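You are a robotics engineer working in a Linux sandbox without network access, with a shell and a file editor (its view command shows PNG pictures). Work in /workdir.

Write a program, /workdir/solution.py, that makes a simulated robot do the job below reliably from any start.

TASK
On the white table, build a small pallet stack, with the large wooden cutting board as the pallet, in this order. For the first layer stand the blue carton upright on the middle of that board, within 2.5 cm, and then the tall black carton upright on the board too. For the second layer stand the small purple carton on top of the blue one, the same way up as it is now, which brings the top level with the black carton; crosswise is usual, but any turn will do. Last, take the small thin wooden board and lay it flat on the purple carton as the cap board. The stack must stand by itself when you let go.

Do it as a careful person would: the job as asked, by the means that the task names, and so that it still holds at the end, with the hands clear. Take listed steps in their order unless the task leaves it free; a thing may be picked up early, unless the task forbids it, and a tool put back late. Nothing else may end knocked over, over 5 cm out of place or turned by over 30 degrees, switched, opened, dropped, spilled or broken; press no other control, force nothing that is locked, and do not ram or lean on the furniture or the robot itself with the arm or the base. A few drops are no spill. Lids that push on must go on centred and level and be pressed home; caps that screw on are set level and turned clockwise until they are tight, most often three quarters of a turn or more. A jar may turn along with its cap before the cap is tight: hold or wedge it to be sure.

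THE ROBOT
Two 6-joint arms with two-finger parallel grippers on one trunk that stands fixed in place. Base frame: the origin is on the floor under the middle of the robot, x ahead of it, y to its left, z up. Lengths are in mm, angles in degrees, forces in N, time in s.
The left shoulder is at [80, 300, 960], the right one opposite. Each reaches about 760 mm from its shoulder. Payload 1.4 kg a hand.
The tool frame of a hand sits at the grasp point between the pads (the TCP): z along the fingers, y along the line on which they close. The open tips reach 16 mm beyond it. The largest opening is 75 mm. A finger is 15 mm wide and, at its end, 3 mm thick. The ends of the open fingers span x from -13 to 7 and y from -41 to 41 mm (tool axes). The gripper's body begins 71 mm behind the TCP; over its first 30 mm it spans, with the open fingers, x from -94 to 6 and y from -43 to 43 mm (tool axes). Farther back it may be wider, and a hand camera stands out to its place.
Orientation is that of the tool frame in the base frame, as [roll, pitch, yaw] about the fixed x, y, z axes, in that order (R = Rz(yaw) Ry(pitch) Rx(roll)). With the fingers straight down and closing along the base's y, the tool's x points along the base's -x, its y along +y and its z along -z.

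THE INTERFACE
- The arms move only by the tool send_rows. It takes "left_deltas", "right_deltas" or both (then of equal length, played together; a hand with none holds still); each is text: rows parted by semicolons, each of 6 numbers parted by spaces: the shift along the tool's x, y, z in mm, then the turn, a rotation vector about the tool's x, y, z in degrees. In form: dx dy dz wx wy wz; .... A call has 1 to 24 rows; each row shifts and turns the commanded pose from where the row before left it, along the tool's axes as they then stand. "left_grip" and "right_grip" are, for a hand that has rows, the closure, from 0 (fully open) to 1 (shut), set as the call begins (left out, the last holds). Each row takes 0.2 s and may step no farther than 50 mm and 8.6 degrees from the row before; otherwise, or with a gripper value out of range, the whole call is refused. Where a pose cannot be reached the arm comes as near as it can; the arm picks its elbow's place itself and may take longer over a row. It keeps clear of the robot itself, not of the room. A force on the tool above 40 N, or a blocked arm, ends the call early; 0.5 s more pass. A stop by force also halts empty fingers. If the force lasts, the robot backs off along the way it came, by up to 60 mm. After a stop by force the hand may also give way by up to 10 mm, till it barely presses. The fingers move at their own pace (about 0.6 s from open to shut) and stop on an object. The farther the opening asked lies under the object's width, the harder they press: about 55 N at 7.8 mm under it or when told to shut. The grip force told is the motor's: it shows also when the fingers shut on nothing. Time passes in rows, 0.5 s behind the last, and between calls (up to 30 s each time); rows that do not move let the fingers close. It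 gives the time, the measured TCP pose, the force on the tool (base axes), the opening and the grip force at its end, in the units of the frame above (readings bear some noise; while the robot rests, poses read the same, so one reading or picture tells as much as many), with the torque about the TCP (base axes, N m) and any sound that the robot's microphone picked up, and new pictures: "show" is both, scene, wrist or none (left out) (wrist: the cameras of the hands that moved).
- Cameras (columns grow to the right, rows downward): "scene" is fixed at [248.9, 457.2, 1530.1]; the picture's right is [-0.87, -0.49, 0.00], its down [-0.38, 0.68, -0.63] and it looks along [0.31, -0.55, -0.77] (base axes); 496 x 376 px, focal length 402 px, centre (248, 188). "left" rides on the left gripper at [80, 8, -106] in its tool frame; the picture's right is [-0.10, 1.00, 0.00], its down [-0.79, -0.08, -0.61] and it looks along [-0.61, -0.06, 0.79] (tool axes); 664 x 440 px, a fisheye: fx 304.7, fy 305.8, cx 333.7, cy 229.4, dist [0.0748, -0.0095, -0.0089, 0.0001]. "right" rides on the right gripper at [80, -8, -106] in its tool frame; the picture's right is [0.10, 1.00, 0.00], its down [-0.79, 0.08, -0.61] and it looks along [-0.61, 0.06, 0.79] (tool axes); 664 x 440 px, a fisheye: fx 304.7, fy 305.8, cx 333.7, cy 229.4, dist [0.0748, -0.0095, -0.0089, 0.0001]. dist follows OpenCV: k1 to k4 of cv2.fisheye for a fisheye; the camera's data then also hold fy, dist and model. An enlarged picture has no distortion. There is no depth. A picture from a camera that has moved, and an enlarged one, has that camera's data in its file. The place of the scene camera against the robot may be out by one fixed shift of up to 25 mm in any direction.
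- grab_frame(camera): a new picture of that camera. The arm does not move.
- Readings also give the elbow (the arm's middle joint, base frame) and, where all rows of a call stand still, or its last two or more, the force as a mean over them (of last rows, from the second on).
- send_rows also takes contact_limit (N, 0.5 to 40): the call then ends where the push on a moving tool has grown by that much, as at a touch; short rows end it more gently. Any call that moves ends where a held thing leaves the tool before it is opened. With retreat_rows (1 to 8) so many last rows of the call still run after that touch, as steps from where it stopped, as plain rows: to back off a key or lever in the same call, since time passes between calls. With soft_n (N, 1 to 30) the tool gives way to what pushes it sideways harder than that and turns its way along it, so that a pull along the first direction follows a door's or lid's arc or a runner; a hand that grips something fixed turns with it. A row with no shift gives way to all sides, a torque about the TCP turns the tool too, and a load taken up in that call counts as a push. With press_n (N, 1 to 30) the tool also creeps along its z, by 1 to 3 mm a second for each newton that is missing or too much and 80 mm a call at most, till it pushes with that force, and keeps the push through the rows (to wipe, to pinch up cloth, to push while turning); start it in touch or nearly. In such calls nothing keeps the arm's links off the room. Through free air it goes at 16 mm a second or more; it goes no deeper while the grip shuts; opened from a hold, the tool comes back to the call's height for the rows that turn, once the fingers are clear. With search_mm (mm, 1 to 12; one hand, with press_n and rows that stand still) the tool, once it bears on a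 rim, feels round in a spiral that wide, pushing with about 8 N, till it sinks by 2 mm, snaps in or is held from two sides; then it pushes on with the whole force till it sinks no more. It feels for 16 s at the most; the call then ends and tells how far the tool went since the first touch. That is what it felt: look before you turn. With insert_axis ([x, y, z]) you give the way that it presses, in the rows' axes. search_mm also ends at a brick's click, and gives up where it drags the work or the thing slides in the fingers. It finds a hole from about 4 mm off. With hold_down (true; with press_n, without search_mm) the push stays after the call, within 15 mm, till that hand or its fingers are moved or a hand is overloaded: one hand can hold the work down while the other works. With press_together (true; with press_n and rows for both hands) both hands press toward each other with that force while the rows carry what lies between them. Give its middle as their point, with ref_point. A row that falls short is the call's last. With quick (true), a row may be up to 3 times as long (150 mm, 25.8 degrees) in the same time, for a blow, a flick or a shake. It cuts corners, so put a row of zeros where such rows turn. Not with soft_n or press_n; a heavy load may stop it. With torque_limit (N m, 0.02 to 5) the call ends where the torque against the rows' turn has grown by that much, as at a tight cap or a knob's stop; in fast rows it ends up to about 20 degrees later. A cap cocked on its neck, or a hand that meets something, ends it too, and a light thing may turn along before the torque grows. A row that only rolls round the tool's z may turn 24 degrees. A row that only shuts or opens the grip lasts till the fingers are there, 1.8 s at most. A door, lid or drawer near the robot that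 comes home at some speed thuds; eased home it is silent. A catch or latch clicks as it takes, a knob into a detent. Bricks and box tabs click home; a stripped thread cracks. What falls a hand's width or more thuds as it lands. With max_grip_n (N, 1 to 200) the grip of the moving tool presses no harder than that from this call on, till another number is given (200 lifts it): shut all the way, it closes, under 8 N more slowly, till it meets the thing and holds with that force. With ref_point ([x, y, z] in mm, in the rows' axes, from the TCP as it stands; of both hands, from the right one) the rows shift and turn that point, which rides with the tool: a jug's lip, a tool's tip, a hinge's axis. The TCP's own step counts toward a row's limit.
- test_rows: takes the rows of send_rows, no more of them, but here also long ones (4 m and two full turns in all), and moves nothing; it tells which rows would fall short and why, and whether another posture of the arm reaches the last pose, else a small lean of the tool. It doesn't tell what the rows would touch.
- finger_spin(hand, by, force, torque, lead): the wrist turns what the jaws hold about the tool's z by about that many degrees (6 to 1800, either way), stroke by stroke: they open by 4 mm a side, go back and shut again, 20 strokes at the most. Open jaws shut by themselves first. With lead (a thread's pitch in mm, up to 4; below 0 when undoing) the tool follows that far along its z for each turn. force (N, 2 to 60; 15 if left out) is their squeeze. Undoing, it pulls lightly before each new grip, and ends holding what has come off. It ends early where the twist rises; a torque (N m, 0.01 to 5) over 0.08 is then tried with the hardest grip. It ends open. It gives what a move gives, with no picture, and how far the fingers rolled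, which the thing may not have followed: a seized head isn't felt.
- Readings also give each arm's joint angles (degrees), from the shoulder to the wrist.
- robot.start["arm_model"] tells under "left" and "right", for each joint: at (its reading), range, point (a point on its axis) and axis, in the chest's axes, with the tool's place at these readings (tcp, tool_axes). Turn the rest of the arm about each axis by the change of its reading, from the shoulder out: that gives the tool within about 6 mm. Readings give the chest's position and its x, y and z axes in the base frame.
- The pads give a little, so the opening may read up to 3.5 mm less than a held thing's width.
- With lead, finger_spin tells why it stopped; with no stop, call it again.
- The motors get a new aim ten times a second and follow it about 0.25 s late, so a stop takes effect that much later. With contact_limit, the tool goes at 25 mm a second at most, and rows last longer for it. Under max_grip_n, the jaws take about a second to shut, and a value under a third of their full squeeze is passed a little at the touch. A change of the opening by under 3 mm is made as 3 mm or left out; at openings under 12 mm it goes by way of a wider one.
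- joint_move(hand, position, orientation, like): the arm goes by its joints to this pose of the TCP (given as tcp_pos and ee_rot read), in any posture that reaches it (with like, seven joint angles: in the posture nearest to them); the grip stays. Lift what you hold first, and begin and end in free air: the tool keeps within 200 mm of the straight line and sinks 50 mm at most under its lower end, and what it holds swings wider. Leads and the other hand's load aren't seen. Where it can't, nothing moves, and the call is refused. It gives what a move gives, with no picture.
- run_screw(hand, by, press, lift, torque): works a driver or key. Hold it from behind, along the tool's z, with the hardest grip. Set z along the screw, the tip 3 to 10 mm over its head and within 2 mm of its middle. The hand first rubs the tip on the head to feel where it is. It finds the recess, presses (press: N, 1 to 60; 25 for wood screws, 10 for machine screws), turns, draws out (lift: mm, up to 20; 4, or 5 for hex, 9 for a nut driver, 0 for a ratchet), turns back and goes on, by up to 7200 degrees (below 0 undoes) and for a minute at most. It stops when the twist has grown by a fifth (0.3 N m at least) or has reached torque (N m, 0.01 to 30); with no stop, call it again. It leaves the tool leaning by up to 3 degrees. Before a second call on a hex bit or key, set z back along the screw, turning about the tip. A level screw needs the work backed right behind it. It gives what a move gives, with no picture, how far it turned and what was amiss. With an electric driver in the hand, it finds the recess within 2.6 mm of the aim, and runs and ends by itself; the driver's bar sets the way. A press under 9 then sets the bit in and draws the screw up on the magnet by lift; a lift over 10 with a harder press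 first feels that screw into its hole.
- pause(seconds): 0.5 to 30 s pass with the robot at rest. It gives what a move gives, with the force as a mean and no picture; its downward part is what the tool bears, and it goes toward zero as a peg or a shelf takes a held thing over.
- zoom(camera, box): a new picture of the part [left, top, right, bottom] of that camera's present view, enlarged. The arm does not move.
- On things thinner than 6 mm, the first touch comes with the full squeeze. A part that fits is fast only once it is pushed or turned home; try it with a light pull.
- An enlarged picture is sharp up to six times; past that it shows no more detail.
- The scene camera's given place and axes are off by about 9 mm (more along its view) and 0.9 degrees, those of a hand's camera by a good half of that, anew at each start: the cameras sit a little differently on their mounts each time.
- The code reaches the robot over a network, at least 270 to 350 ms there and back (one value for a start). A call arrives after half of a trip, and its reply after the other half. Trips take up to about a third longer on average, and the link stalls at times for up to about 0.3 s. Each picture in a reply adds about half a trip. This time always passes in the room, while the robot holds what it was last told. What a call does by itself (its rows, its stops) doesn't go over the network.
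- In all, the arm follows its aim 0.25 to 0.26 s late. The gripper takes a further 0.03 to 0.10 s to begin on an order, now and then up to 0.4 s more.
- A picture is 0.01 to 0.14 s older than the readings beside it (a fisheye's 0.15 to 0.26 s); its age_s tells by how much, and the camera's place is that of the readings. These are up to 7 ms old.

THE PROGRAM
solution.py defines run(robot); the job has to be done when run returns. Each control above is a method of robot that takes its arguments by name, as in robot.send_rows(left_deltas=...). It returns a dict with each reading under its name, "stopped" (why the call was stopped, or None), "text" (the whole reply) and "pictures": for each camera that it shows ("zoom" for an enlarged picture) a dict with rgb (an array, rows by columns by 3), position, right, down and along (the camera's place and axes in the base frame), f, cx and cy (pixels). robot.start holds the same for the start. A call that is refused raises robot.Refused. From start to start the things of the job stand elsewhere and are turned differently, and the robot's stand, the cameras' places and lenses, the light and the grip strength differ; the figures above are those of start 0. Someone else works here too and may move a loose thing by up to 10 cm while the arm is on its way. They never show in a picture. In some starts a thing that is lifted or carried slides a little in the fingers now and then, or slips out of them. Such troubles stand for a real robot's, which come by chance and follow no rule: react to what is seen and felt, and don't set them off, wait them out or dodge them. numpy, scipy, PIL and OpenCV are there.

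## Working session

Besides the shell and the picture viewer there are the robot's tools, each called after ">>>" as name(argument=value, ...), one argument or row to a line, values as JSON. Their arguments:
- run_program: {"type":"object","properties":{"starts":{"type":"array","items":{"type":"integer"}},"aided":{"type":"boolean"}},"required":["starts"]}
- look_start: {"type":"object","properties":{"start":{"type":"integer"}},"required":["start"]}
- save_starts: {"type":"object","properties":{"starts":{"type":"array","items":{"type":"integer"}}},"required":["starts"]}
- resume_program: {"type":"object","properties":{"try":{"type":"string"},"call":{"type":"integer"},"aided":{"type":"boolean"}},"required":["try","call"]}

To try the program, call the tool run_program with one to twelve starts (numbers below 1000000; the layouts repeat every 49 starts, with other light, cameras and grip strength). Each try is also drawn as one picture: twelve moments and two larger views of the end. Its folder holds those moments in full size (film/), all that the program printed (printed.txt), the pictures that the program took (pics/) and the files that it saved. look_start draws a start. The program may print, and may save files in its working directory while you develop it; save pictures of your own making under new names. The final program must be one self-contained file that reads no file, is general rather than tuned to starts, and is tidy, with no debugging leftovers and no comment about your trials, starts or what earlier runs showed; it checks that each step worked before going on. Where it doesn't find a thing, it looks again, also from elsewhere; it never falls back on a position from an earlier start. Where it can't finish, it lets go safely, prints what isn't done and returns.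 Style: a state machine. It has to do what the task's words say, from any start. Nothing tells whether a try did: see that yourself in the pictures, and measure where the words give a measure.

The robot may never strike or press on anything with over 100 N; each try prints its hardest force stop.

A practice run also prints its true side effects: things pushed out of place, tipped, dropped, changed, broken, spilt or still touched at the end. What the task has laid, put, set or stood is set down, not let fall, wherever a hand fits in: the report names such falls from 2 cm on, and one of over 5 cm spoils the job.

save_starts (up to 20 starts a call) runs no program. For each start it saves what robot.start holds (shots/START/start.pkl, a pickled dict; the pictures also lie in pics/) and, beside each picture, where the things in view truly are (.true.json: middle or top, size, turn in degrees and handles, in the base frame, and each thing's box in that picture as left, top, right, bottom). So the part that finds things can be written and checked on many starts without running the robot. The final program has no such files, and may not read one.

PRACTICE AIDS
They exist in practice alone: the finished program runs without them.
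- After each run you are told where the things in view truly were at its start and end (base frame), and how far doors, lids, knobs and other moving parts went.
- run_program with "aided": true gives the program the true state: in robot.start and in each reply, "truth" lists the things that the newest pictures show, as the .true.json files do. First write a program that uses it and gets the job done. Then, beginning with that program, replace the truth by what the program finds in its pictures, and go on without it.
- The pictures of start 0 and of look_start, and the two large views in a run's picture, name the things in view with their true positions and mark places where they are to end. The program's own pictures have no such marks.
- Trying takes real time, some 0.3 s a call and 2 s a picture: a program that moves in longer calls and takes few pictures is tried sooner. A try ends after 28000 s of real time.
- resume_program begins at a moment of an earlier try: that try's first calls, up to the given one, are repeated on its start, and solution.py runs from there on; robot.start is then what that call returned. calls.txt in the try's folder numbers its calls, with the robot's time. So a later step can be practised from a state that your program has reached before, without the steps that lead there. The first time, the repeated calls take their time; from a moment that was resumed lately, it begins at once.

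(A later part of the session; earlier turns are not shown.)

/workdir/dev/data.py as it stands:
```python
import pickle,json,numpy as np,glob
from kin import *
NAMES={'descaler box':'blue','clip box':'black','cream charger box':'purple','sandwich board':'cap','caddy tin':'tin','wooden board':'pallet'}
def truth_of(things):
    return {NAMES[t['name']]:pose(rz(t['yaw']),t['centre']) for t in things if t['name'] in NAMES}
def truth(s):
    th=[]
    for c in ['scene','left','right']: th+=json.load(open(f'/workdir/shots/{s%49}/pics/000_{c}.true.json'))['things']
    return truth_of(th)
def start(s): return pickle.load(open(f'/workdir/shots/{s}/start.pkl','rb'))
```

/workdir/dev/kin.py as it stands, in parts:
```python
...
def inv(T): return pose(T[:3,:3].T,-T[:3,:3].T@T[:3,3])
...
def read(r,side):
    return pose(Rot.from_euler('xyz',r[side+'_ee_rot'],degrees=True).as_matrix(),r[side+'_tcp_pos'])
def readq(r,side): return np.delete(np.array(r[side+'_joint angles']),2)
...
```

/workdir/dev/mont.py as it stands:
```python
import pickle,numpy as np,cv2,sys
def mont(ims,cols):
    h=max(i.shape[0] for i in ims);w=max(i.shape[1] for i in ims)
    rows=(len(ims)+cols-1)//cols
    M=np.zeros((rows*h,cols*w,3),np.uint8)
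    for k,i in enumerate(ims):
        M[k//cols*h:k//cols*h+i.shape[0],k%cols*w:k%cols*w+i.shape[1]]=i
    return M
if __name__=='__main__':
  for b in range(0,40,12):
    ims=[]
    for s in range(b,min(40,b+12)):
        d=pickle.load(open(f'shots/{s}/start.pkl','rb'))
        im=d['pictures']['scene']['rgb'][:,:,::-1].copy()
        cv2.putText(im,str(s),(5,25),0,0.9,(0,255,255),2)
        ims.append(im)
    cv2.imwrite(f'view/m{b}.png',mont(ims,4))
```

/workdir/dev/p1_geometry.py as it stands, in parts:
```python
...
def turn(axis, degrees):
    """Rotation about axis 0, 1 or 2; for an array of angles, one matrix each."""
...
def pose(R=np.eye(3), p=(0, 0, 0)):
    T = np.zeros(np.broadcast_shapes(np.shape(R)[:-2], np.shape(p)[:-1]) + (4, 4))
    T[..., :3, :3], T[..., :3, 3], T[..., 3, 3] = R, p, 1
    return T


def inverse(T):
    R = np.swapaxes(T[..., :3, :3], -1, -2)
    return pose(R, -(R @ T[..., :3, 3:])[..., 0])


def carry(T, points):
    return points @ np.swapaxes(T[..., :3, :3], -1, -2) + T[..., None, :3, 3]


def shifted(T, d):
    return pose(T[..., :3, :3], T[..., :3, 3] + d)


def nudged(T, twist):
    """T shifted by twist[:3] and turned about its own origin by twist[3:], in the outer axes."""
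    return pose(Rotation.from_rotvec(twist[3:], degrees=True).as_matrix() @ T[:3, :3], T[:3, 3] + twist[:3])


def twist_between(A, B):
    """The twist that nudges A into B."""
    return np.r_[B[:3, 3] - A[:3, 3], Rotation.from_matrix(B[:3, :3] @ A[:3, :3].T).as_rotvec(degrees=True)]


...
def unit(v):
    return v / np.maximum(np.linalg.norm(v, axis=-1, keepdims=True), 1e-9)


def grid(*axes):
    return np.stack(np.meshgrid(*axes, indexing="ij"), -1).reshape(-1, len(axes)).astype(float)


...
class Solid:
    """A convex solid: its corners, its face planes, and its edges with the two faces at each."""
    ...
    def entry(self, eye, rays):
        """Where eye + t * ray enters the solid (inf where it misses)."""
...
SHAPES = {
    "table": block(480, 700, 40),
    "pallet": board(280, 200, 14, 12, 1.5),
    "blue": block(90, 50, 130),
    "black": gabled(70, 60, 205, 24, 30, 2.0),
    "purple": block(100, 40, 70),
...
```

```bash
cd /workdir; cat > dev/p2_robot.py <<'E'
from p1_geometry import *  #DEV


# ---------------------------------------------------------------- the arms

SIDES = {"left": 1.0, "right": -1.0}
UPPER_ARM, FOREARM, WRIST_LINK, ELBOW_BEND = 264.0, 252.25, 74.0, 13.76
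WRIST = np.array([-44.0, 0.0, -166.3])          # where the last two axes cross, in the tool frame
JOINT_LOW = np.array([-148.0, -88.0, ELBOW_BEND, -88.0, 2.0, -118.0])
JOINT_HIGH = np.array([173.0, 118.0, 175.0, 88.0, 178.0, 118.0])
FINGERS_DOWN = np.diag([-1.0, 1.0, -1.0])
FULL_OPENING = 75.0


def other(side):
    return "left" if side == "right" else "right"


def shoulder_axis(side):
    return np.array([60.0, 300.0 * SIDES[side], 960.0])


def tool_axes(heading, tilt, roll=0.0):
    """Fingers down, then rolled, tilted forward and headed."""
    return turn(2, heading) @ turn(1, -np.asarray(tilt, float)) @ turn(2, roll) @ FINGERS_DOWN


def skeleton(side, q):
    """For joint angles q (..., 6): the tool pose, and shoulder, elbow, wrist joint, wrist and wrist motor."""
    s = SIDES[side]
    swing = turn(2, -s * q[..., 0])
    pitch = q[..., 1] + q[..., 2] + q[..., 3]
    points = [shoulder_axis(side) + 20 * swing[..., 0]]
    for length, angle in ((UPPER_ARM, q[..., 1]), (FOREARM, q[..., 1] + q[..., 2] - ELBOW_BEND), (WRIST_LINK, pitch)):
        points.append(points[-1] + length * (swing @ turn(1, angle))[..., 2])
    link = swing @ turn(1, pitch - 180)
    R = link @ turn(0, s * (q[..., 4] - 90)) @ turn(2, s * q[..., 5]) @ FINGERS_DOWN
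    return pose(R, points[-1] - R @ WRIST), np.stack(points + [points[-1] + 65 * link[..., 0]], -2)


def joints_for(side, T):
    """Joint angles for tool poses T; NaN where the wrist is out of reach."""
    s = SIDES[side]
    W = T[..., :3, 3] + T[..., :3, :3] @ WRIST - shoulder_axis(side)
    heading = np.degrees(np.arctan2(W[..., 1], W[..., 0]))
    M = turn(2, -heading) @ T[..., :3, :3] @ FINGERS_DOWN
    pitch = np.arctan2(M[..., 0, 2], M[..., 2, 2]) + np.pi
    r = np.hypot(W[..., 0], W[..., 1]) - 20 - WRIST_LINK * np.sin(pitch)
    h = W[..., 2] - WRIST_LINK * np.cos(pitch)
    k = (r * r + h * h - UPPER_ARM ** 2 - FOREARM ** 2) / (2 * UPPER_ARM * FOREARM)
    bend = np.arccos(np.where(np.abs(k) <= 1, k, np.nan))
    lift = np.degrees(np.arctan2(r, h) - np.arctan2(FOREARM * np.sin(bend), UPPER_ARM + FOREARM * k))
    elbow = np.degrees(bend) + ELBOW_BEND
    return np.stack([-s * heading, lift, elbow, np.degrees(pitch) - lift - elbow,
                     90 + s * np.degrees(np.arcsin(np.clip(-M[..., 1, 2], -1, 1))),
                     s * np.degrees(np.arctan2(M[..., 1, 0], M[..., 1, 1]))], -1)


def joint_room(q):
    """Degrees left to the nearest joint limit; a nearly straight elbow counts less."""
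    room = np.minimum((q - JOINT_LOW) * [1, 1, 0.35, 1, 1, 1], JOINT_HIGH - q).min(-1)
    return np.nan_to_num(room, nan=-99.0)


def arm_balls(points):
    """The arm's links, from the points of skeleton(), as balls: centres and radii."""
    links = ((0, 1, 8, 42), (1, 2, 8, 42), (2, 3, 3, 38), (3, 4, 3, 42))
    centres = [points[..., a, None, :] + (points[..., b, None, :] - points[..., a, None, :]) * np.linspace(0, 1, n)[:, None]
               for a, b, n, _ in links]
    return np.concatenate(centres, -2), np.concatenate([np.full(n, r) for _, _, n, r in links])


def finger_points(opening, s):
    """Points on one finger's inner and outer face (tool frame)."""
    rows = ((16, -7, 3), (5, -16, 5), (-6, -26, 6), (-17, -37, 8), (-27, -47, 12), (-37, -60, 17),
            (-46, -76, 21), (-54, -95, 25), (-71, -95, 25))
    return np.array([(x, s * (opening / 2 + y), z) for z, back, thick in rows for y in (0, thick)
                     for x in np.linspace(back, 7, int((7 - back) / 15) + 2)])


def hand_balls(opening):
    """The gripper with its camera as balls (tool frame): the fingers' skin first, then the rest."""
    fingers = np.concatenate([finger_points(opening, s) for s in (1, -1)])
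    rest = [(*p, 13) for p in grid(np.linspace(-82, -6, 5), np.linspace(-33, 33, 5), [-77])]
    rest += [(-44, 0, z, 31) for z in (-105, -130, -155, -180)] + [(-82, 0, -102, 18)]
    rest += [(x, 0, -121, 12) for x in np.linspace(-5, 67, 7)] + [(84, 0, -118, 22)]
    balls = np.concatenate([np.c_[fingers, np.zeros(len(fingers))], rest])
    return balls[:, :3], balls[:, 3]


def hand_solids(opening):
    """The gripper as convex solids (tool frame), for what it hides from a camera."""
    fingers = [finger_points(opening, s) for s in (1, -1)]
    parts = [f[keep] for f in fingers for keep in (f[:, 2] >= -17, (f[:, 2] <= -17) & (f[:, 0] >= -61), f[:, 2] <= -37)]
    parts += [grid((-95, 7), (-46, 46), (-63, -92)), grid((-74, -14), (-30, 30), (-92, -200))]
    return [Solid(p) for p in parts]
E
cat > dev/p3_vision.py <<'E'
from p2_robot import *  #DEV


# ---------------------------------------------------------------- cameras and colours

COLOUR = {"table": "white", "pallet": "wood", "cap": "wood", "tin": "red", "blue": "blue", "purple": "purple", "black": "black"}
TABLE_TOP = 760.0


class Frame:
    """A pose under estimation: in the base frame or on a parent, with its prior and that prior's spread."""

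    def __init__(self, T, parent=None):
        self.T, self.parent = T, parent
        self.expect(np.zeros(6))

    def expect(self, spread, T=None):
        self.T = self.T if T is None else T
        self.prior, self.spread = self.T, np.array(spread, float)
        return self

    def world(self):
        return self.T if self.parent is None else self.parent.world() @ self.T

    def lineage(self):
        return [self] + (self.parent.lineage() if self.parent else [])

    def motion(self, X):
        """How world points X riding on this frame move with its twist: (n, 3, 6)."""
        A = np.eye(3) if self.parent is None else self.parent.world()[:3, :3]
        spin = np.radians(np.cross(A.T[None], (X - self.world()[:3, 3])[:, None])).transpose(0, 2, 1)
        return np.concatenate([np.broadcast_to(A, spin.shape), spin], 2)


def camera_pose(picture):
    R = np.stack([picture["right"], picture["down"], picture["along"]], 1)
    return pose(Rotation.from_matrix(R).as_matrix(), picture["position"])


def above(x, level, softness):
    return 0.5 + 0.5 * np.tanh((x - level) / (2 * softness))


def pick(image, uv):
    """The image's values at the pixel places uv (..., 2), interpolated."""
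    flat = np.asarray(uv, np.float32).reshape(-1, 2)
    padded = np.resize(flat, (-(-max(len(flat), 1) // 1024), 1024, 2))
    values = cv2.remap(image, padded, None, cv2.INTER_LINEAR, borderMode=cv2.BORDER_REPLICATE)
    return values.reshape((-1,) + image.shape[2:])[:len(flat)].reshape(uv.shape[:-1] + image.shape[2:])


class View:
    """One picture, with the frame of its camera."""

    def __init__(self, picture, camera):
        self.camera = camera
        self.rgb = cv2.GaussianBlur(np.asarray(picture["rgb"], np.float32), (0, 0), 0.7)
        self.focal = np.array([picture["f"], picture.get("fy", picture["f"])], float)
        self.centre = np.array([picture["cx"], picture["cy"]], float)
        self.size = np.array(self.rgb.shape[1::-1])
        self.angles = self.radii = None
        if picture.get("model") == "fisheye":
            self.angles = np.linspace(0, 1.45, 300)
            self.radii = self.angles * np.polyval(np.r_[picture["dist"][::-1], 1], self.angles ** 2)
        self.robot_depth = np.full(self.rgb.shape[:2], 1e5, np.float32)
        self.colours = {}

    def eye(self):
        return self.camera.world()[:3, 3]

    def pixels(self, C):
        """Pixel places of points in the camera's axes; far outside the picture for those it can't see."""
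        if self.angles is None:
            scale = 1 / np.maximum(C[..., 2], 1e-3)
        else:
            r = np.maximum(np.hypot(C[..., 0], C[..., 1]), 1e-6)
            scale = np.interp(np.arctan2(r, C[..., 2]), self.angles, self.radii, right=50.0) / r
        return np.clip(C[..., :2] * scale[..., None] * self.focal + self.centre, -2e4, 2e4)

    def project(self, X):
        T = self.camera.world()
        return self.pixels((X - T[:3, 3]) @ T[:3, :3])

    def rays(self, uv):
        """Unit rays (base frame) through pixel places."""
        m = (uv - self.centre) / self.focal
        r = np.maximum(np.linalg.norm(m, axis=-1, keepdims=True), 1e-9)
        angle = np.arctan(r) if self.angles is None else np.interp(r, self.radii, self.angles)
        return np.concatenate([m / r * np.sin(angle), np.cos(angle)], -1) @ self.camera.world()[:3, :3].T

    def inside(self, uv, margin=3):
        ok = ((uv > margin) & (uv < self.size - 1 - margin)).all(-1)
        if self.angles is not None:
            ok &= np.linalg.norm((uv - self.centre) / self.focal, axis=-1) < 1.1
        return ok

    def sparse_pixels(self, step):
        return grid(np.arange(step / 2, self.size[1], step), np.arange(step / 2, self.size[0], step))[:, ::-1]

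    def white(self):
        """The colour of the white table in this picture."""
        uv = self.sparse_pixels(4)
        rays, eye = self.rays(uv), self.eye()
        hit = eye + rays * ((TABLE_TOP - eye[2]) / np.minimum(rays[:, 2:], -1e-6))
        zone = (np.abs(hit[:, 0] - 600) < 250) & (np.abs(hit[:, 1] + 50) < 380)
        c = pick(self.rgb, uv[zone])
        level = np.percentile(c[:, 2], 80)
        c = c[c[:, 2] > 0.7 * level]
        unclipped = c[c.max(1) < 250]
        c = unclipped if len(unclipped) > 40 else c
        cool = c[:, 2] / c[:, 0]
        tint = np.median((c / c[:, 2:])[cool >= np.percentile(cool, 30)], 0)
        return level * tint

    def balance(self, white):
        """Maps of how well each pixel fits each colour, given the table's white."""
        L = np.log((self.rgb / white.astype(np.float32)) + 0.03)
        red, blue, light = L[..., 0] - L[..., 1], L[..., 2] - L[..., 1], L[..., 1]
        grey = 1 - above(np.hypot(red, blue), 0.2, 0.03)
        self.colours = {
            "blue": above(blue - red, 0.33, 0.05) * above(-red, 0.04, 0.03),
            "purple": above(red + blue, 0.28, 0.05) * above(np.minimum(red, blue), 0.05, 0.025),
            "red": above(red, 0.58, 0.07),
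            "wood": above(red - blue, 0.28, 0.035) * above(light, -1.35, 0.1) * above(-red, -0.42, 0.04) * above(-blue, 0.1, 0.03),
            "black": above(-light, 0.95, 0.12) * grey,
            "white": above(light, -0.85, 0.1) * grey}
        return self

    def mask_robot(self, solids, balls):
        """Note how far off the robot is in each pixel: solids are (Solid, pose) pairs, balls (centres, radii)."""
        uv = self.sparse_pixels(4)
        rays, eye = self.rays(uv), self.eye()
        depth = np.full(len(uv), 1e5)
        for solid, T in solids:
            depth = np.minimum(depth, solid.entry(carry(inverse(T), eye[None])[0], rays @ T[:3, :3]))
        for centre, radius in zip(*balls):
            along = rays @ (centre - eye)
            hit = (along > 0) & (np.sum((centre - eye) ** 2) - along ** 2 < radius ** 2)
            depth[hit] = np.minimum(depth[hit], along[hit] - radius)
        coarse = depth.reshape(-1, len(np.arange(2, self.size[0], 4))).astype(np.float32)
        self.robot_depth = cv2.resize(cv2.erode(coarse, np.ones((3, 3))), tuple(self.size), interpolation=cv2.INTER_NEAREST)
        return self

    def clear(self, name, X, uv, things):
        """Which of these points of a thing are in plain sight. The black carton can't be told from the robot behind it."""
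        eye = self.eye()
        distance = np.linalg.norm(X - eye, axis=-1)
        ok = self.inside(uv) & (pick(self.robot_depth, uv.round()) > (1e4 if name == "black" else distance))
        for n, frame in things.items():
            if n not in (name, "table") and ok.any():
                T = frame.world()
                ok[ok] = SHAPES[n].entry(carry(inverse(T), eye[None])[0], (X[ok] - eye) @ T[:3, :3]) > 0.99
        return ok

    def outline(self, name, T, spacing):
        """Points on the outline of a thing at pose T, about spacing pixels apart, and the way outward at each."""
        P, D = SHAPES[name].outline(carry(inverse(T), self.eye()[None])[0], spacing / self.focal[0])
        X = carry(T, P)
        return X, unit(np.cross(D @ T[:3, :3].T, X - self.eye()))


# ---------------------------------------------------------------- fitting shapes to pictures

def find_edges(view, name, things, reach):
    """Along a thing's expected outline: the points, their pixel normals, how far off its edge lies, and how surely."""
    X, out = view.outline(name, things[name].world(), 10 if name == "table" else 5)
    uv = view.project(X)
    normal = unit(view.project(X + 0.1 * out) - uv)
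    slack = min(reach, 3) * out * np.linalg.norm(X - view.eye(), axis=1, keepdims=True) / view.focal[0]
    ok = view.clear(name, X + slack, view.project(X + slack), things) & view.clear(name, X - slack, view.project(X - slack), things)
    X, uv, normal = X[ok], uv[ok], normal[ok]
    if not len(X):
        return X, normal, np.zeros(0), np.zeros(0)
    steps = np.arange(-reach - 4, reach + 5.0)
    lines = (uv[:, None, None] + steps[:, None, None] * normal[:, None, None]
             + np.array([-1.5, 0, 1.5])[:, None] * (normal @ [[0, 1], [-1, 0]])[:, None, None])
    member = pick(view.colours[COLOUR[name]], lines).mean(2)
    colour = pick(view.rgb, lines).mean(2)
    slope = np.linalg.norm(colour[:, 2:] - colour[:, :-2], axis=2)
    n = 2 * reach + 1
    change = sum(member[:, 4 - k:4 - k + n] - member[:, 4 + k:4 + k + n] for k in (2, 3, 4)) / 3
    change *= view.inside(lines[:, 4:-4, 1])
    strength = np.clip(change - 0.15, 0, 0.5) * slope[:, 3:-3] ** 0.7
    best = (strength * np.exp(-0.5 * (steps[4:-4] / reach) ** 2)).argmax(1)
    rows = np.arange(len(X))
    a, b, c = (slope[rows, best + 3 + k] for k in (-1, 0, 1))
    offset = steps[best + 4] + np.clip(0.5 * (a - c) / np.minimum(a - 2 * b + c, -1e-3), -0.7, 0.7)
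    return X, normal, offset, np.clip((change[rows, best] - 0.2) / 0.3, 0, 1) * np.clip(b / 14, 0, 1)


def pixel_gradient(view, X, normal):
    """How far each point moves along its pixel normal for a millimetre along each base axis."""
    return np.einsum("nkp,np->nk", view.project(X[:, None] + 0.1 * np.eye(3)) - view.project(X)[:, None], normal) / 0.1


def fit(views, things, free, reaches=(12, 8, 5, 3, 3), measure=find_edges, names=None):
    """Move the free frames so that the things' outlines meet the edges in the views. Gives the covariance."""
    column = {frame: 6 * i for i, frame in enumerate(free)}
    stiffness = np.concatenate([1 / np.maximum(f.spread, 1e-3) ** 2 for f in free])
    for reach in reaches:
        blocks, offsets, weights = [np.zeros((0, len(stiffness)))], [np.zeros(0)], [np.zeros(0)]
        for view in views:
            for name in names or things:
                X, normal, offset, weight = measure(view, name, things, reach)
                gradient = pixel_gradient(view, X, normal)
                J = np.zeros((len(X), len(stiffness)))
                for frames, sign in ((things[name].lineage(), 1), (view.camera.lineage(), -1)):
                    for frame in frames:
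                        if frame in column:
                            J[:, column[frame]:column[frame] + 6] += sign * np.einsum("nk,nkj->nj", gradient, frame.motion(X))
                blocks.append(J)
                offsets.append(offset)
                weights.append(weight * (0.4 if name == "table" else 1))
        J, offset, weight = np.concatenate(blocks), np.concatenate(offsets), np.concatenate(weights)
        pull = stiffness * np.concatenate([twist_between(f.T, f.prior) for f in free])
        step = np.zeros(len(stiffness))
        for scale in (0.8, 0.5, 0.35, 0.3):
            w = weight / (1 + ((offset - J @ step) / (scale * reach)) ** 2) ** 2 / (0.4 * reach) ** 2
            H = J.T @ (J * w[:, None]) + np.diag(stiffness)
            step = np.linalg.solve(H, J.T @ (w * offset) + pull)
        for frame, i in column.items():
            frame.T = nudged(frame.T, step[i:i + 6])
    return np.linalg.inv(H)


def agreement(views, name, things):
    """How many outline points of a thing should show in the views, and at how many an edge is really there."""
    edges = [find_edges(view, name, things, 4) for view in views]
    return sum(len(e[0]) for e in edges), sum(np.sum(e[3] * (np.abs(e[2]) < 1.8)) for e in edges)
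E
cat > dev/viz.py <<'E'
from p3_vision import *
from mont import mont
def overlay(view,things,S=1,names=None):
    im=cv2.resize(view.rgb.astype('u1'),None,fx=S,fy=S,interpolation=cv2.INTER_CUBIC)[:,:,::-1].copy()
    for n in names or things:
        X,nm,off,w=find_edges(view,n,things,4)
        for p,o,ww in zip(view.project(X),off,w):
            c=(0,255,0) if ww>.3 and abs(o)<1.8 else ((0,200,255) if ww>.3 else (0,0,255))
            cv2.circle(im,tuple(np.round(((p+.5)*S-.5)*16).astype(int)),16,c,-1,cv2.LINE_AA,4)
    return im
def classes(view):
    cols={'blue':(255,0,0),'purple':(255,0,255),'red':(0,0,255),'wood':(0,200,255),'black':(0,160,0),'white':(255,255,255)}
    im=np.clip(sum(view.colours[k][...,None]*np.array(c) for k,c in cols.items()),0,255).astype('u1')
    m=(view.robot_depth<1e4).astype('u1');im[cv2.morphologyEx(m,cv2.MORPH_GRADIENT,np.ones((2,2)))>0]=(255,255,0)
    return im
E
cat > /tmp/t7.py <<'E'
import sys;sys.path.insert(0,'dev')
from data import truth,read,pickle
from viz import *
ims=[]
for s in (0,2,7):
    log=pickle.load(open(f'runs/005_start{s}/log.pkl','rb'))
    r=log[0][1];p=r['pictures']['scene'];v=View(p,Frame(camera_pose(p)));w=v.white();print(w);ims.append(classes(v.balance(w)))
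    for k in SIDES:
        r=log[1][1];p=r['pictures'][k];v=View(p,Frame(camera_pose(p)));w=v.white();print(w)
        r=log[4 if k=='left' else 17][1];p=r['pictures'][k];v=View(p,Frame(camera_pose(p)));print('  ',v.white())
        v.mask_robot([(x,read(r,k)) for x in hand_solids(75)],([],[]));ims.append(classes(v.balance(w)))
cv2.imwrite('view/a.png',cv2.resize(mont(ims,3),None,fx=.75,fy=.75,interpolation=cv2.INTER_AREA))
E
python3 /tmp/t7.py
```

```text
[217.93881 198.52596 182.82753]
[237.42729 219.69458 204.96117]
   [210.21379 194.22397 181.07368]
[199.93208 183.36122 168.62589]
   [242.91628 224.53812 209.96841]
[290.42133 241.4467  205.94937]
[242.86572 230.2577  213.84021]
   [257.49646 231.41869 208.55328]
[224.25575 223.3463  211.729  ]
   [215.63596 215.60617 204.64777]
[208.31998 186.77278 168.22229]
[210.06444 164.24013 141.22685]
   [235.46371 184.23302 158.0258 ]
[199.43904 179.82187 163.9517 ]
   [193.46324 174.78868 159.77475]
```

View /workdir/view/a.png

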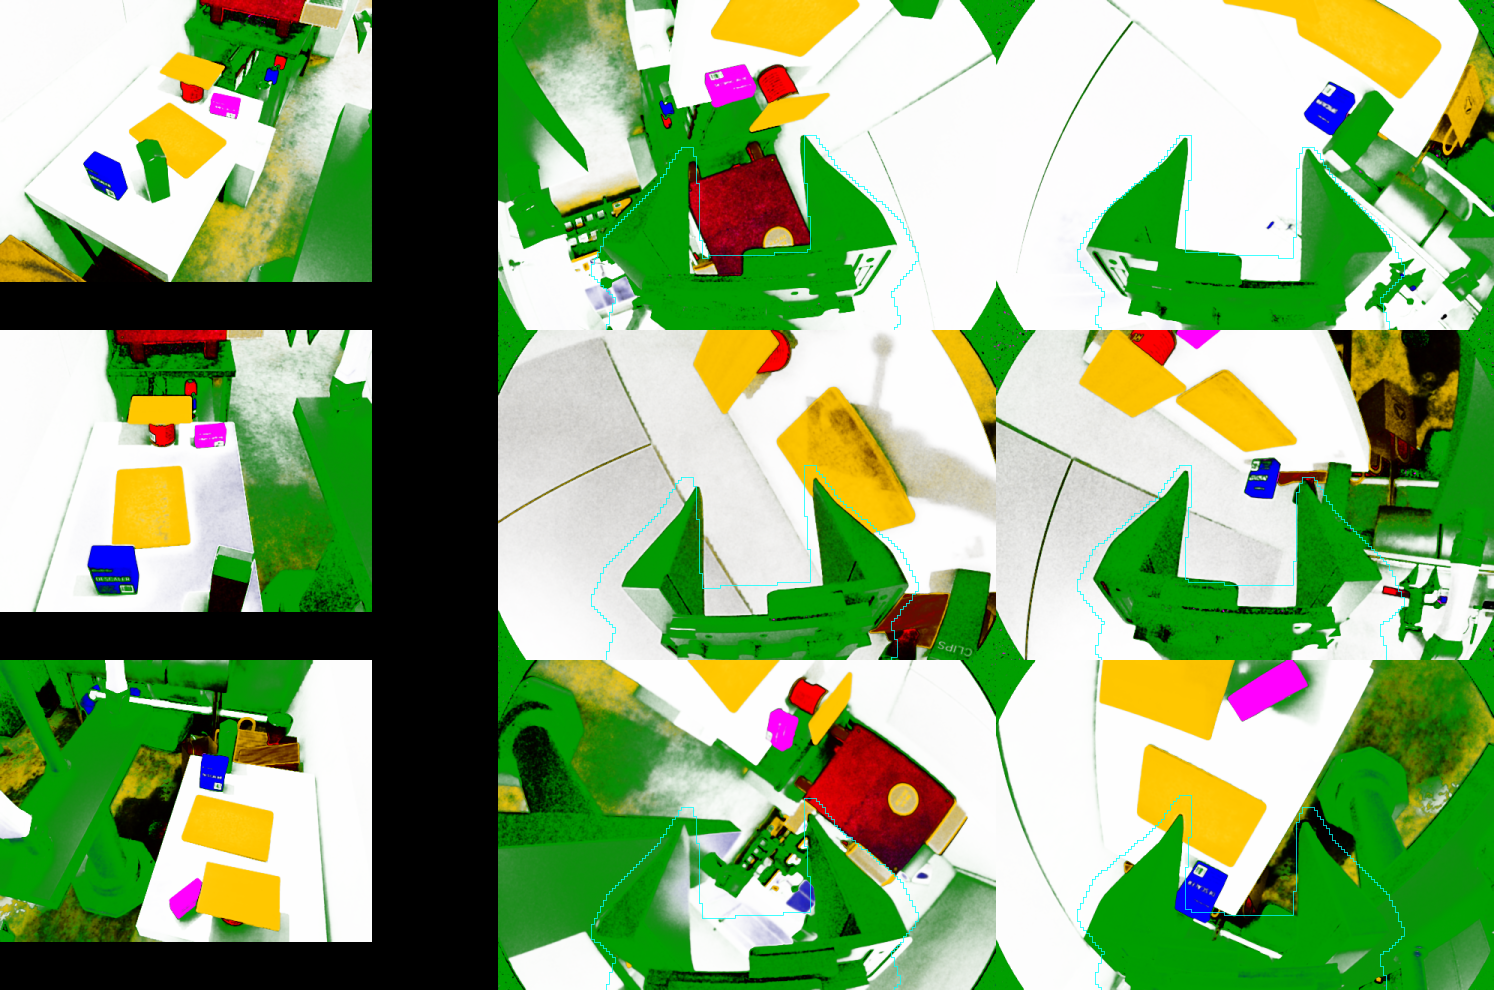

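```bash
cd /workdir; python3 - <<'E'
s=open('dev/p3_vision.py').read()
s=s.replace('''    def white(self):
        """The colour of the white table in this picture."""''','''    def tint(self):
        """The camera's colour cast, from where the white table is expected."""''')
s=s.replace('''        level = np.percentile(c[:, 2], 80)
        c = c[c[:, 2] > 0.7 * level]
''','''        c = c[c[:, 2] > 0.7 * np.percentile(c[:, 2], 80)] + 1
''')
s=s.replace('''        tint = np.median((c / c[:, 2:])[cool >= np.percentile(cool, 30)], 0)
        return level * tint

    def balance(self, white):
        """Maps of how well each pixel fits each colour, given the table's white."""
''','''        return np.median((c / c[:, 2:])[cool >= np.percentile(cool, 30)], 0)

    def balance(self, tint):
        """Maps of how well each pixel fits each colour."""
        white = tint * max(np.percentile((self.rgb / tint).min(2), 92), 110)
''')
s+='''

# ---------------------------------------------------------------- coarse search

def probes(view, name, T, spacing, width):
    """Points on a thing's outline, with the step (width mm, or 3 pixels at least) to just outside it."""
    distance = np.linalg.norm(T[:3, 3] - view.eye())
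    X, out = view.outline(name, T, spacing * view.focal[0] / distance)
    depth = np.linalg.norm(X - view.eye(), axis=1, keepdims=True)
    return X, out * np.maximum(width, 3 * depth / view.focal[0])


def evidence(view, name, inner, outer, valid):
    """For pairs of pixel places: up to 1 where the thing's colour ends between them, below 0 where it is missing."""
    member = view.colours[COLOUR[name]]
    within, beyond = pick(member, inner), pick(member, outer)
    return (within * (1 - beyond) - 0.6 * (1 - within)) * (valid & view.inside(inner) & view.inside(outer))


def scan(views, name, things, T, shifts, width):
    """The evidence for a thing at pose T under each of the shifts."""
    total = np.zeros(len(shifts))
    for view in views:
        X, out = probes(view, name, T, 14, width)
        if len(X):
            X = X + shifts[:, None]
            inner = view.project(X - out)
            valid = view.clear(name, X - out, inner, things)
            total += evidence(view, name, inner, view.project(X + out), valid).sum(1)
    return total


def shows(views, name, centre, radius):
    """Whether any view has the thing's colour near this place."""
    X = centre + grid(*[np.linspace(-radius, radius, 7)] * 2, [-20, 0, 20])
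    return any((pick(v.colours[COLOUR[name]], v.project(X)) * v.inside(v.project(X)) > 0.5).sum() >= 2 for v in views)


def search(views, name, things, cells, attitudes, height):
    """The best pose of a thing among the attitudes, in 100 mm cells at these places; height(R) gives its middle's z."""
    coarse = grid(*[np.arange(-43.75, 50, 12.5)] * 2, [0])
    found = []
    for xy in cells:
        if shows(views, name, np.r_[xy, height(attitudes[0])], 50):
            for R in attitudes:
                T = pose(R, np.r_[xy, height(R)])
                scores = scan(views, name, {}, T, coarse, 9)
                found.append((scores.max(), shifted(T, coarse[scores.argmax()])))
    fine = grid(*[np.arange(-12, 13, 4)] * 2, [0])
    best = (-np.inf, None)
    for _, T in sorted(found, key=lambda f: -f[0])[:10]:
        for angle in (-7, 0, 7):
            turned = nudged(T, np.array([0, 0, 0, 0, 0, angle]))
            scores = scan(views, name, things, turned, fine, 5)
            best = max(best, (scores.max(), shifted(turned, fine[scores.argmax()])), key=lambda f: f[0])
    return best


def realign(view, things, frame, degrees):
    """Turn the frame that carries the view's camera, by up to so many degrees, till the things match the picture."""
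    centre, limit = np.zeros(3), degrees
    for width in (10, 5):
        turns = centre + grid(*[np.linspace(-limit, limit, 9)] * 3)
        R = Rotation.from_rotvec(turns, degrees=True).as_matrix()
        pivot = frame.world()[:3, 3]
        cameras = inverse(pose(R, pivot - R @ pivot) @ view.camera.world())
        total = -2.0 * np.sum(turns ** 2, 1) / degrees ** 2
        for name, thing in things.items():
            X, out = probes(view, name, thing.world(), 40 if name == "table" else 14, width)
            keep = view.inside(view.project(X), -40)
            if keep.any() and frame not in thing.lineage():
                X, out = X[keep], out[keep]
                inner, outer = view.pixels(carry(cameras, X - out)), view.pixels(carry(cameras, X + out))
                valid = view.clear(name, X, view.project(X), things) & (pick(view.robot_depth, inner.round()) > 1e4)
                total += evidence(view, name, inner, outer, valid).sum(1)
        centre, limit = turns[total.argmax()], limit / 3
    frame.T = nudged(frame.T, np.r_[0, 0, 0, centre])
'''
open('dev/p3_vision.py','w').write(s)
E
cat > /tmp/t8.py <<'E'
import sys;sys.path.insert(0,'dev')
from data import truth,read,pickle
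from viz import *
import time
np.set_printoptions(precision=1,suppress=True,linewidth=150)
ims=[]
for s in (0,2,7,13,21):
    log=pickle.load(open(f'runs/005_start{s}/log.pkl','rb'))
    tr=truth(s);things={n:Frame(T) for n,T in tr.items()}
    r=log[0][1];p=r['pictures']['scene'];cam=Frame(camera_pose(p)).expect([15,15,15,1,1,1]);v=View(p,cam);v.balance(v.tint())
    t=time.time();realign(v,things,cam,3)
    fit([v],things,[cam]);print(s,twist_between(cam.prior,cam.T),time.time()-t,[(n,*np.round(agreement([v],n,things)).astype(int).tolist()) for n in things])
    things['table']=Frame(pose(p=tr['tin'][:3,3]*[1,1,0]+[-25,255,740]))
    X,nm,off,w=find_edges(v,'table',things,20)
    g=pixel_gradient(v,X,nm);L=X-things['table'].T[:3,3]
    for ax in (0,1):
      for sg in (1,-1):
        m=(np.abs(L[:,ax]*sg-SHAPES['table'].half[ax])<.01)&(w>.3)
        if m.sum()>3: print('   ',ax,sg,'z',np.median(L[m,2]),m.sum(),np.median((X[m,ax]+off[m]/g[m,ax])-tr['tin'][ax,3]).round(1))
    ims.append(overlay(v,things,1.5))
cv2.imwrite('view/a.png',mont(ims[:4],2))
E
python3 /tmp/t8.py
```

```text
0 [13.4 -9.  11.7  0.1 -0.6 -0.2] 0.11869955062866211 [('blue', 36, 30), ('black', 41, 28), ('purple', 26, 23), ('cap', 39, 34), ('tin', 14, 10), ('pallet', 50, 50)]
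    0 -1 z -20.0 18 -260.7
    1 1 z -20.0 19 592.7
    1 -1 z 20.0 8 -100.0
2 [12.2  0.2  4.3  0.7  0.3  0.4] 0.11286711692810059 [('blue', 44, 33), ('black', 36, 9), ('purple', 28, 24), ('cap', 45, 41), ('tin', 18, 13), ('pallet', 68, 68)]
    0 -1 z 20.0 17 -251.5
7 [ 6.9 -8.8 10.7 -1.  -0.6  0.2] 0.11058282852172852 [('blue', 31, 28), ('black', 27, 24), ('purple', 21, 20), ('cap', 62, 46), ('tin', 4, 4), ('pallet', 62, 60)]
    0 1 z 20.0 10 249.3
    0 -1 z 20.0 22 -250.5
    1 1 z 20.0 11 599.0
    1 -1 z -20.0 4 -110.4
13 [ 1.1 22.4  6.8  0.4 -0.4 -0.6] 0.11290597915649414 [('blue', 35, 23), ('black', 46, 35), ('purple', 30, 24), ('cap', 51, 44), ('tin', 17, 9), ('pallet', 82, 82)]
    0 -1 z -20.0 22 -261.7
    1 1 z -20.0 20 609.2
    1 -1 z 20.0 11 -100.2
21 [  5.7 -25.5  21.7  -0.4  -0.2  -0.9] 0.1156470775604248 [('blue', 30, 26), ('black', 33, 28), ('purple', 27, 27), ('cap', 58, 47), ('tin', 5, 5), ('pallet', 59, 59)]
    0 1 z 20.0 8 248.5
    0 -1 z 20.0 23 -250.2
    1 1 z 20.0 8 597.6
```

View /workdir/view/a.png

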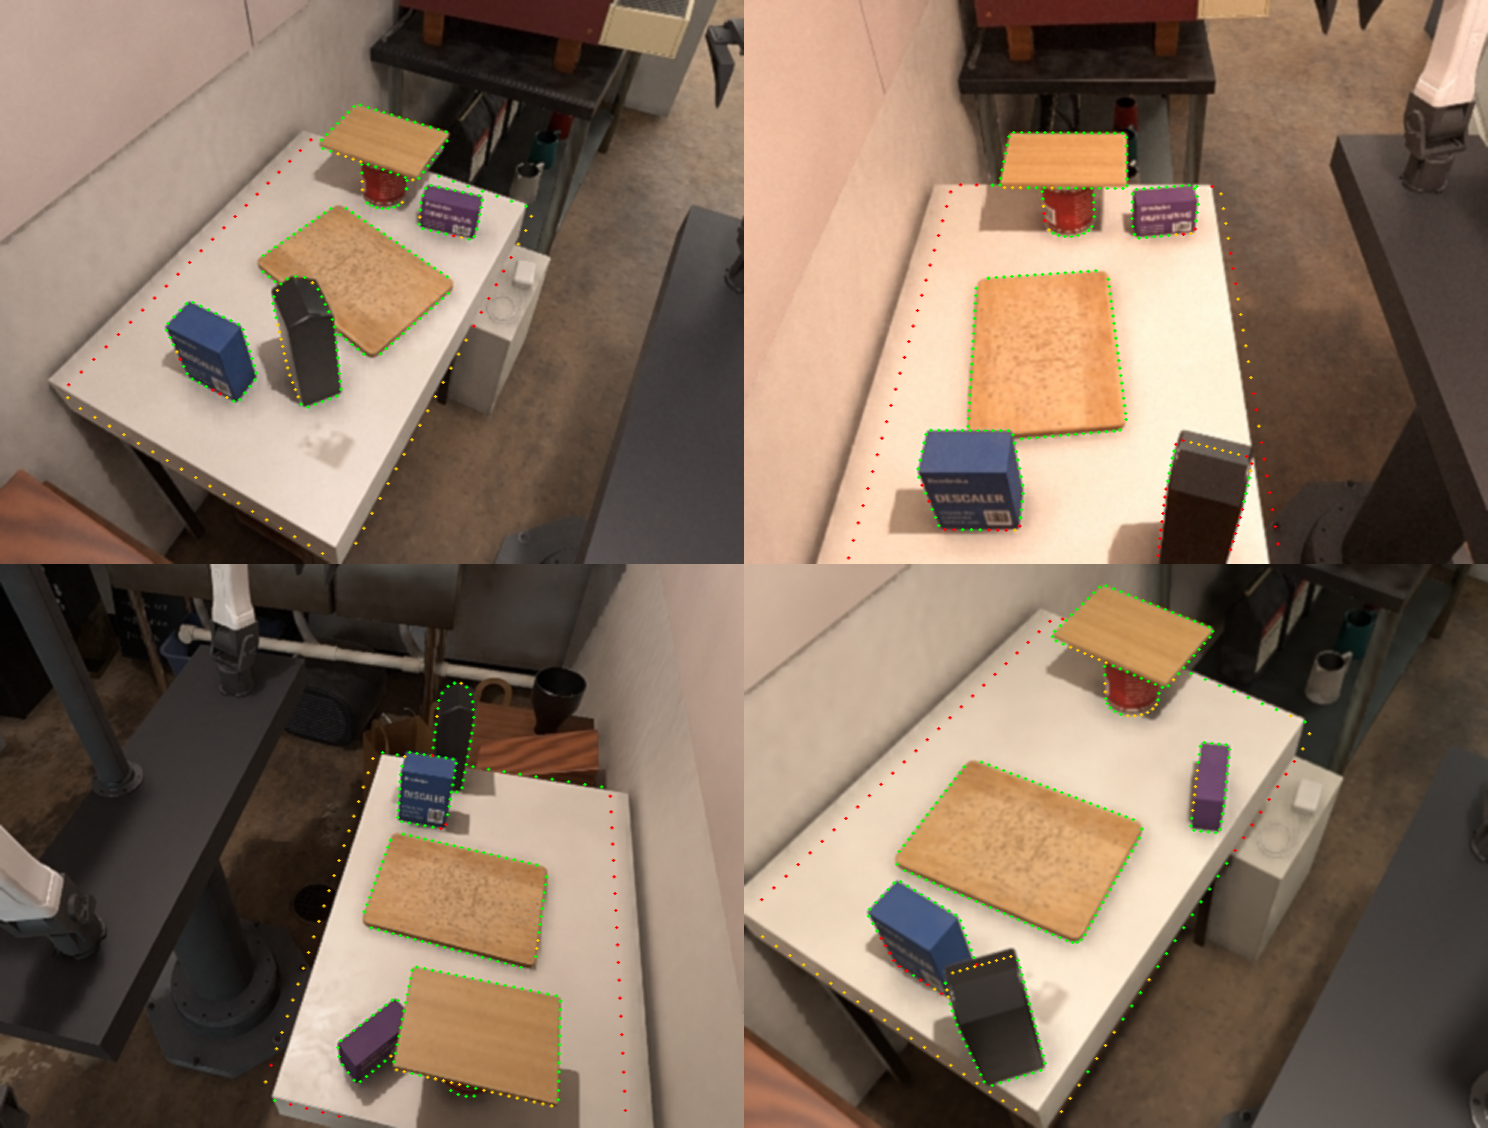

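```bash
cd /workdir; sed -i 's/block(480, 700, 40)/block(500, 700, 50)/' dev/p1_geometry.py; cat >> dev/data.py <<'E'
def truth_all(s):
    tr=truth(s);tr['table']=pose(np.eye(3),tr['tin'][:3,3]*[1,1,0]+[0,250,735]);return tr
E
cat > /tmp/t9.py <<'E'
import sys;sys.path.insert(0,'dev')
from data import truth_all,read,readq,pickle
from viz import *
import time
np.set_printoptions(precision=1,suppress=True,linewidth=170)
ims=[];out=[]
for s in (0,2,7,13,21):
    log=pickle.load(open(f'runs/005_start{s}/log.pkl','rb'))
    things={n:Frame(T) for n,T in truth_all(s).items()}
    for k in SIDES:
        p=log[1][1]['pictures'][k];tint=View(p,Frame(camera_pose(p))).tint()
        for tag,r in log[1:]:
            if k not in r['pictures']: continue
            p=r['pictures'][k];M=read(r,k);hand=Frame(M).expect([15,15,15,5,5,5]);cam=Frame(inverse(M)@camera_pose(p),hand)
            v=View(p,cam).balance(tint).mask_robot([(x,M) for x in hand_solids(r[k+'_opening'])],([],[]))
            v.robot_depth=cv2.erode(v.robot_depth,np.ones((21,21)))
            realign(v,things,hand,8);C=fit([v],things,[hand],(16,12,8,5,3,3))
            a=np.array([agreement([v],n,things) for n in things]).sum(0)
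            t=twist_between(M,hand.T);tl=np.r_[M[:3,:3].T@t[:3],M[:3,:3].T@t[3:]]
            if s in (0,7): print(s,k[0],readq(r,k).round().astype(int),'world',t,'tool',tl,a.round(),np.sqrt(np.diag(C)).max().round(1))
            out.append(dict(s=s,k=k,r=r,H=hand.T,C=C,a=a,tint=tint))
            if s==7 and len(ims)<6 and tag!='shut':ims.append(overlay(v,things))
pickle.dump(out,open('/tmp/fits.pkl','wb'))
cv2.imwrite('view/a.png',mont(ims,3))
E
time python3 /tmp/t9.py
```

```text
0 l [ 8  8 90 80 90 -2] world [ 4.3  5.4  3.5 -0.9 -0.7 -2.8] tool [-3.5  6.  -3.4  0.9 -0.8  2.8] [156. 120.] 3.1
0 l [ 8  8 90 80 90 -2] world [ 1.9  3.3  4.4 -0.7 -0.7 -2.6] tool [-1.5  3.6 -4.4  0.7 -0.8  2.6] [178. 143.] 2.5
0 l [ 26  -3  96  44  90 -31] world [-1.1  2.2  8.5  1.7 -0.9 -2.4] tool [-3.   3.6 -7.4  0.2 -0.2  3. ] [271. 205.] 1.2
0 l [ 50  -1 103  30  93 -20] world [-0.4  2.1  9.   2.  -1.6 -2.2] tool [-4.6  3.2 -7.3  0.1  0.4  3.4] [211. 164.] 1.5
0 l [ 19  18  73  46  52 -18] world [-6.4  2.  -0.1  0.6 -3.2 -1. ] tool [ 3.9 -4.3 -3.4 -0.8 -0.9  3.2] [203. 140.] 2.0
0 l [21 20 68 54 82 22] world [-2.6  6.3  4.3  1.4 -1.6 -2.2] tool [-0.5  4.1 -6.9  0.1 -0.6  3. ] [319. 223.] 1.2
0 l [ 55 -14 116  26 107 -79] world [-7.1 -5.3  5.8  2.6 -1.4 -1.9] tool [-8.2  3.2 -5.9  0.3  0.2  3.5] [229. 178.] 2.7
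0 l [48  7 79 55 82  0] world [ 0.5  0.1  2.8  1.2 -2.1 -2.5] tool [-1.9  0.2 -2.  -0.2 -0.1  3.4] [224. 166.] 1.4
0 l [ 17   9 100  14  64 -44] world [-1.1  4.   4.9  1.4 -1.8 -1.8] tool [-1.3  2.8 -5.7  0.3 -0.4  2.9] [231. 163.] 0.8
0 l [  6   8 101  19  64 -94] world [-3.8 -2.2 12.2  2.2 -1.  -1.9] tool [-6.3  7.9 -8.1  0.7 -0.1  3. ] [289. 233.] 0.8
0 l [37 32 54 60 97 73] world [-5.   9.1 -3.2  1.1 -1.7 -2.4] tool [-1.6 10.5 -2.1  1.  -0.5  3. ] [243. 165.] 1.4
0 l [ 37  -6 124  -2 104  95] world [-8.9 -0.3  2.   2.9 -0.8 -0.8] tool [ 3.7  1.5 -8.3 -0.4 -0.5  3. ] [156. 108.] 1.6
0 l [ -3 -51 146   8  67 -47] world [-9.   3.   9.4  2.6 -1.3 -1.1] tool [ -5.6   4.5 -11.2   0.1  -0.5   3. ] [243. 202.] 1.8
0 l [  32   37   50   46   70 -111] world [-4.9  1.7  5.9  1.5 -1.9 -1.7] tool [-3.1  2.2 -6.8  0.3  0.1  2.9] [285. 246.] 1.1
0 r [ 8  8 90 79 90 -1] world [-0.3 -4.  -1.1 -3.6  1.5  1.2] tool [ 1.  -3.9  1.   3.3  2.1 -1.4] [136.  90.] 1.9
0 r [ 8  8 90 80 90 -1] world [ 0.5 -4.9  1.2 -3.7  1.9  1.2] tool [ 0.3 -4.9 -1.2  3.3  2.5 -1.3] [188. 118.] 1.8
0 r [ 16 -37 126  36  98  82] world [-3.2 -5.2 -9.8 -3.3  1.8 -1.4] tool [ -2.2 -11.    2.7   2.8  -2.3  -1.7] [201. 157.] 2.0
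0 r [ 50  36  47  68 120  28] world [-1.1 -9.6 -1.3 -5.2 -1.3 -0.1] tool [ 4.  -8.9  0.3  4.2 -0.2 -3.3] [242. 177.] 1.0
0 r [-19  -8 118  11  39 -63] world [  6.1   3.6 -11.   -0.8   3.2  -2.4] tool [ 6.8  4.5 10.2 -0.5  3.6  1.9] [196. 151.] 1.8
0 r [ 33   5  89  65 103  25] world [ 1.7 -8.9 -0.2 -4.8  0.3  0.1] tool [-0.6 -9.   0.9  4.3  0.7 -2.1] [292. 213.] 1.2
0 r [ 23  20  71  83  91 -60] world [-1.5 -2.9  0.6 -4.8  0.2  1.4] tool [ 3.   1.  -0.8  0.4  4.6 -1.9] [242. 199.] 0.8
0 r [  5  -4 100  46  51 -84] world [ 1.4 -2.8  3.9 -4.9  2.4 -0.8] tool [ 0.4 -3.4 -3.6 -3.2  4.5 -0. ] [175. 134.] 3.8
0 r [ 28 -15 110  49 110  72] world [ 1.2 -9.4 -3.4 -4.2  1.2 -0.7] tool [-6.2 -7.   3.7  3.2 -2.  -2.2] [247. 194.] 1.2
0 r [ 37  32  48  75 105 -60] world [ 1.1 -4.1  1.7 -5.4  0.   0.1] tool [ 4.2 -1.5 -1.1 -0.4  4.7 -2.7] [210. 166.] 1.9
0 r [ 35  37  41  81 103  97] world [-3.8 -7.7 -7.3 -4.9 -0.4  0.8] tool [-4.3 -9.2  5.   1.4 -3.9 -2.8] [289. 224.] 0.7
0 r [ 31   9  77  58  90 -25] world [ 0.5 -4.7 -1.9 -5.   0.8 -0.5] tool [ 4.2 -2.7  0.4  1.7  4.4 -1.9] [209. 145.] 1.7
0 r [   8   15   93   12   80 -102] world [ -0.2   4.3 -10.5  -3.    2.3  -2.2] tool [-5.   8.2  6.2 -3.4  2.6 -0.7] [238. 191.] 0.6
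0 r [  12   -4  103   55   83 -101] world [-3.5 -3.3 -5.7 -4.   1.3 -0.5] tool [ 1.6  6.7  2.9 -2.8  3.  -0.9] [223. 187.] 1.0
7 l [ 8  8 90 80 90 -1] world [-3.1  3.9 -9.7  0.6  3.9 -2.6] tool [4.1 3.4 9.5 0.1 3.9 2.6] [209. 129.] 2.3
7 l [ 8  8 90 80 90 -1] world [-3.6  4.2 -8.2  0.8  3.9 -2.4] tool [ 4.6  3.6  8.  -0.1  4.   2.4] [209. 155.] 1.6
7 l [-6  6 86 81 62 26] world [-6.5 -6.4 -8.7  0.3  2.9 -2.1] tool [ 8.   2.4  9.4 -1.9  3.   0.6] [312. 214.] 1.1
7 l [   9  -33  128   46   45 -102] world [ 10.4  -3.8 -17.5   2.    2.5  -1.5] tool [12.  -5.4 16.   3.4 -0.5 -0.4] [155. 121.] 3.7
7 l [   5  -10   95   81   75 -102] world [  1.5  -9.8 -21.1   0.7   3.2  -2.3] tool [-4.2 -1.7 22.9  3.6 -0.9  1.4] [221. 132.] 1.0
7 l [ 10  14  83  83  90 -53] world [  5.6  -2.6 -13.7   0.7   4.5  -2.6] tool [-4.8  3.5 13.8  3.7  2.6  2.6] [151.  91.] 2.3
7 l [  10   -5   98   48   86 -102] world [  7.3  -6.9 -24.7   2.3   3.9  -2.1] tool [-5.6 -7.9 24.9  4.3 -1.   2.4] [217. 137.] 0.8
7 l [ 35 -19 116  50 121 -70] world [  8.7   8.3 -15.8   4.5   3.7  -1.6] tool [ 4.7 -5.2 18.6  3.3  1.7  4.8] [192. 121.] 1.7
7 l [ 62  43  33  75 118 -46] world [ 17.4  13.6 -20.    6.6   1.3  -2.6] tool [17.6 -1.1 24.   2.7  3.3  5.8] [225. 188.] 1.4
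7 l [ 43  28  63  70 101  12] world [  3.7  13.6 -13.8   5.5   3.2  -2.7] tool [ 8.3 12.2 13.2 -2.   5.   4.3] [322. 217.] 0.6
7 l [22 20 73 58 92 30] world [  0.2   7.8 -18.7   3.9   4.   -2.5] tool [ 6.7 11.7 15.1 -3.   4.1  3.4] [361. 249.] 0.5
7 l [-23  22  74  78  21 -46] world [ 0.   1.2  4.  -0.2  1.8 -0.5] tool [-3.  -1.5 -2.4  0.5  1.2 -1.4] [148.  76.] 2.8
7 l [ 34  -4  98  60 120 -38] world [  5.5  11.6 -12.4   4.6   4.   -2.1] tool [ 9.5  0.2 15.1  2.   3.2  5.2] [202. 116.] 1.2
7 l [27  3 95 66 99 28] world [ -3.4   9.7 -12.9   3.7   3.7  -2.6] tool [ 7.   9.7 11.4 -2.8  3.5  3.7] [319. 216.] 1.2
7 r [ 9  8 90 80 90 -1] world [-6.9  2.9 -5.1  4.8  2.  -3.4] tool [ 6.5  4.   4.9 -5.   1.2  3.6] [222. 170.] 1.2
7 r [ 9  8 90 80 90 -1] world [-6.7  1.3 -4.3  4.9  2.1 -3.3] tool [ 6.5  2.4  4.  -5.1  1.3  3.5] [272. 213.] 1.3
7 r [-17  23  64  79  67  16] world [-1.9  7.3  2.8  5.5  0.  -1.9] tool [ 5.1  6.2 -0.8 -4.3  1.6  3.5] [230. 183.] 0.8
7 r [ 47  18  79  68 120  65] world [ -3.6  -5.7 -14.7   2.6   3.7  -1.3] tool [ 9.1 -7.  11.3 -0.1  4.3  1.8] [326. 265.] 0.7
7 r [ 14   5  87  68  95 -93] world [ -2.   -5.4 -14.1   4.2   3.7  -1.4] tool [ 3.4  7.9 12.6 -2.7 -4.3  2.8] [254. 234.] 0.7
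7 r [ 28   1  83  80 102  13] world [-7.5  0.2 -8.7  4.   3.5 -1.9] tool [ 9.6  2.8  5.7 -3.9  2.9  2.9] [300. 223.] 1.4
7 r [24 14 78 67 89 53] world [-4.1  0.9 -4.3  3.7  3.2 -1.3] tool [ 4.8 -2.3  2.9 -1.2  3.9  2.9] [307. 245.] 1.0
7 r [ 18 -15 111  57  73 -62] world [ -5.7  -1.7 -13.5   4.1   4.2  -0.3] tool [ 7.7  8.9  8.9 -3.7 -3.1  3.3] [201. 155.] 2.0
7 r [-19  -8 102  70  80  -4] world [-1.2  9.3 -3.   5.8 -0.3 -1.7] tool [ 4.2  8.3  3.2 -4.9  0.7  3.5] [306. 243.] 1.2
7 r [ 13  20  63  78 108 -30] world [ -6.9  -4.2 -13.3   5.1   2.2  -1.5] tool [ 9.7  6.4 10.3 -5.  -0.6  2.7] [298. 257.] 0.8
7 r [  9  29  51  63  61 -61] world [ -2.2  -3.3 -11.    4.2   4.5   0.7] tool [ 9.5  4.7  5.  -4.  -2.8  3.9] [176. 152.] 1.8
7 r [ 34 -13  98  60 114  -6] world [ -5.6  -2.5 -16.8   3.5   3.5   0.1] tool [13.8  6.7  9.3 -4.3  1.5  2.1] [295. 249.] 1.0
7 r [39 19 79 35 98 79] world [  0.6  -2.5 -11.6   1.9   3.4   0.2] tool [ 0.5 -9.4  7.3  1.2  3.   2.3] [248. 200.] 0.9
7 r [ 61  18  68  74 138  86] world [  2.8  -7.1 -18.2   1.7   3.8  -0.6] tool [ 8.5 -9.8 14.9  1.4  3.8  1. ] [254. 183.] 1.2
real	0m33.106s
user	0m48.034s
sys	0m0.435s
```

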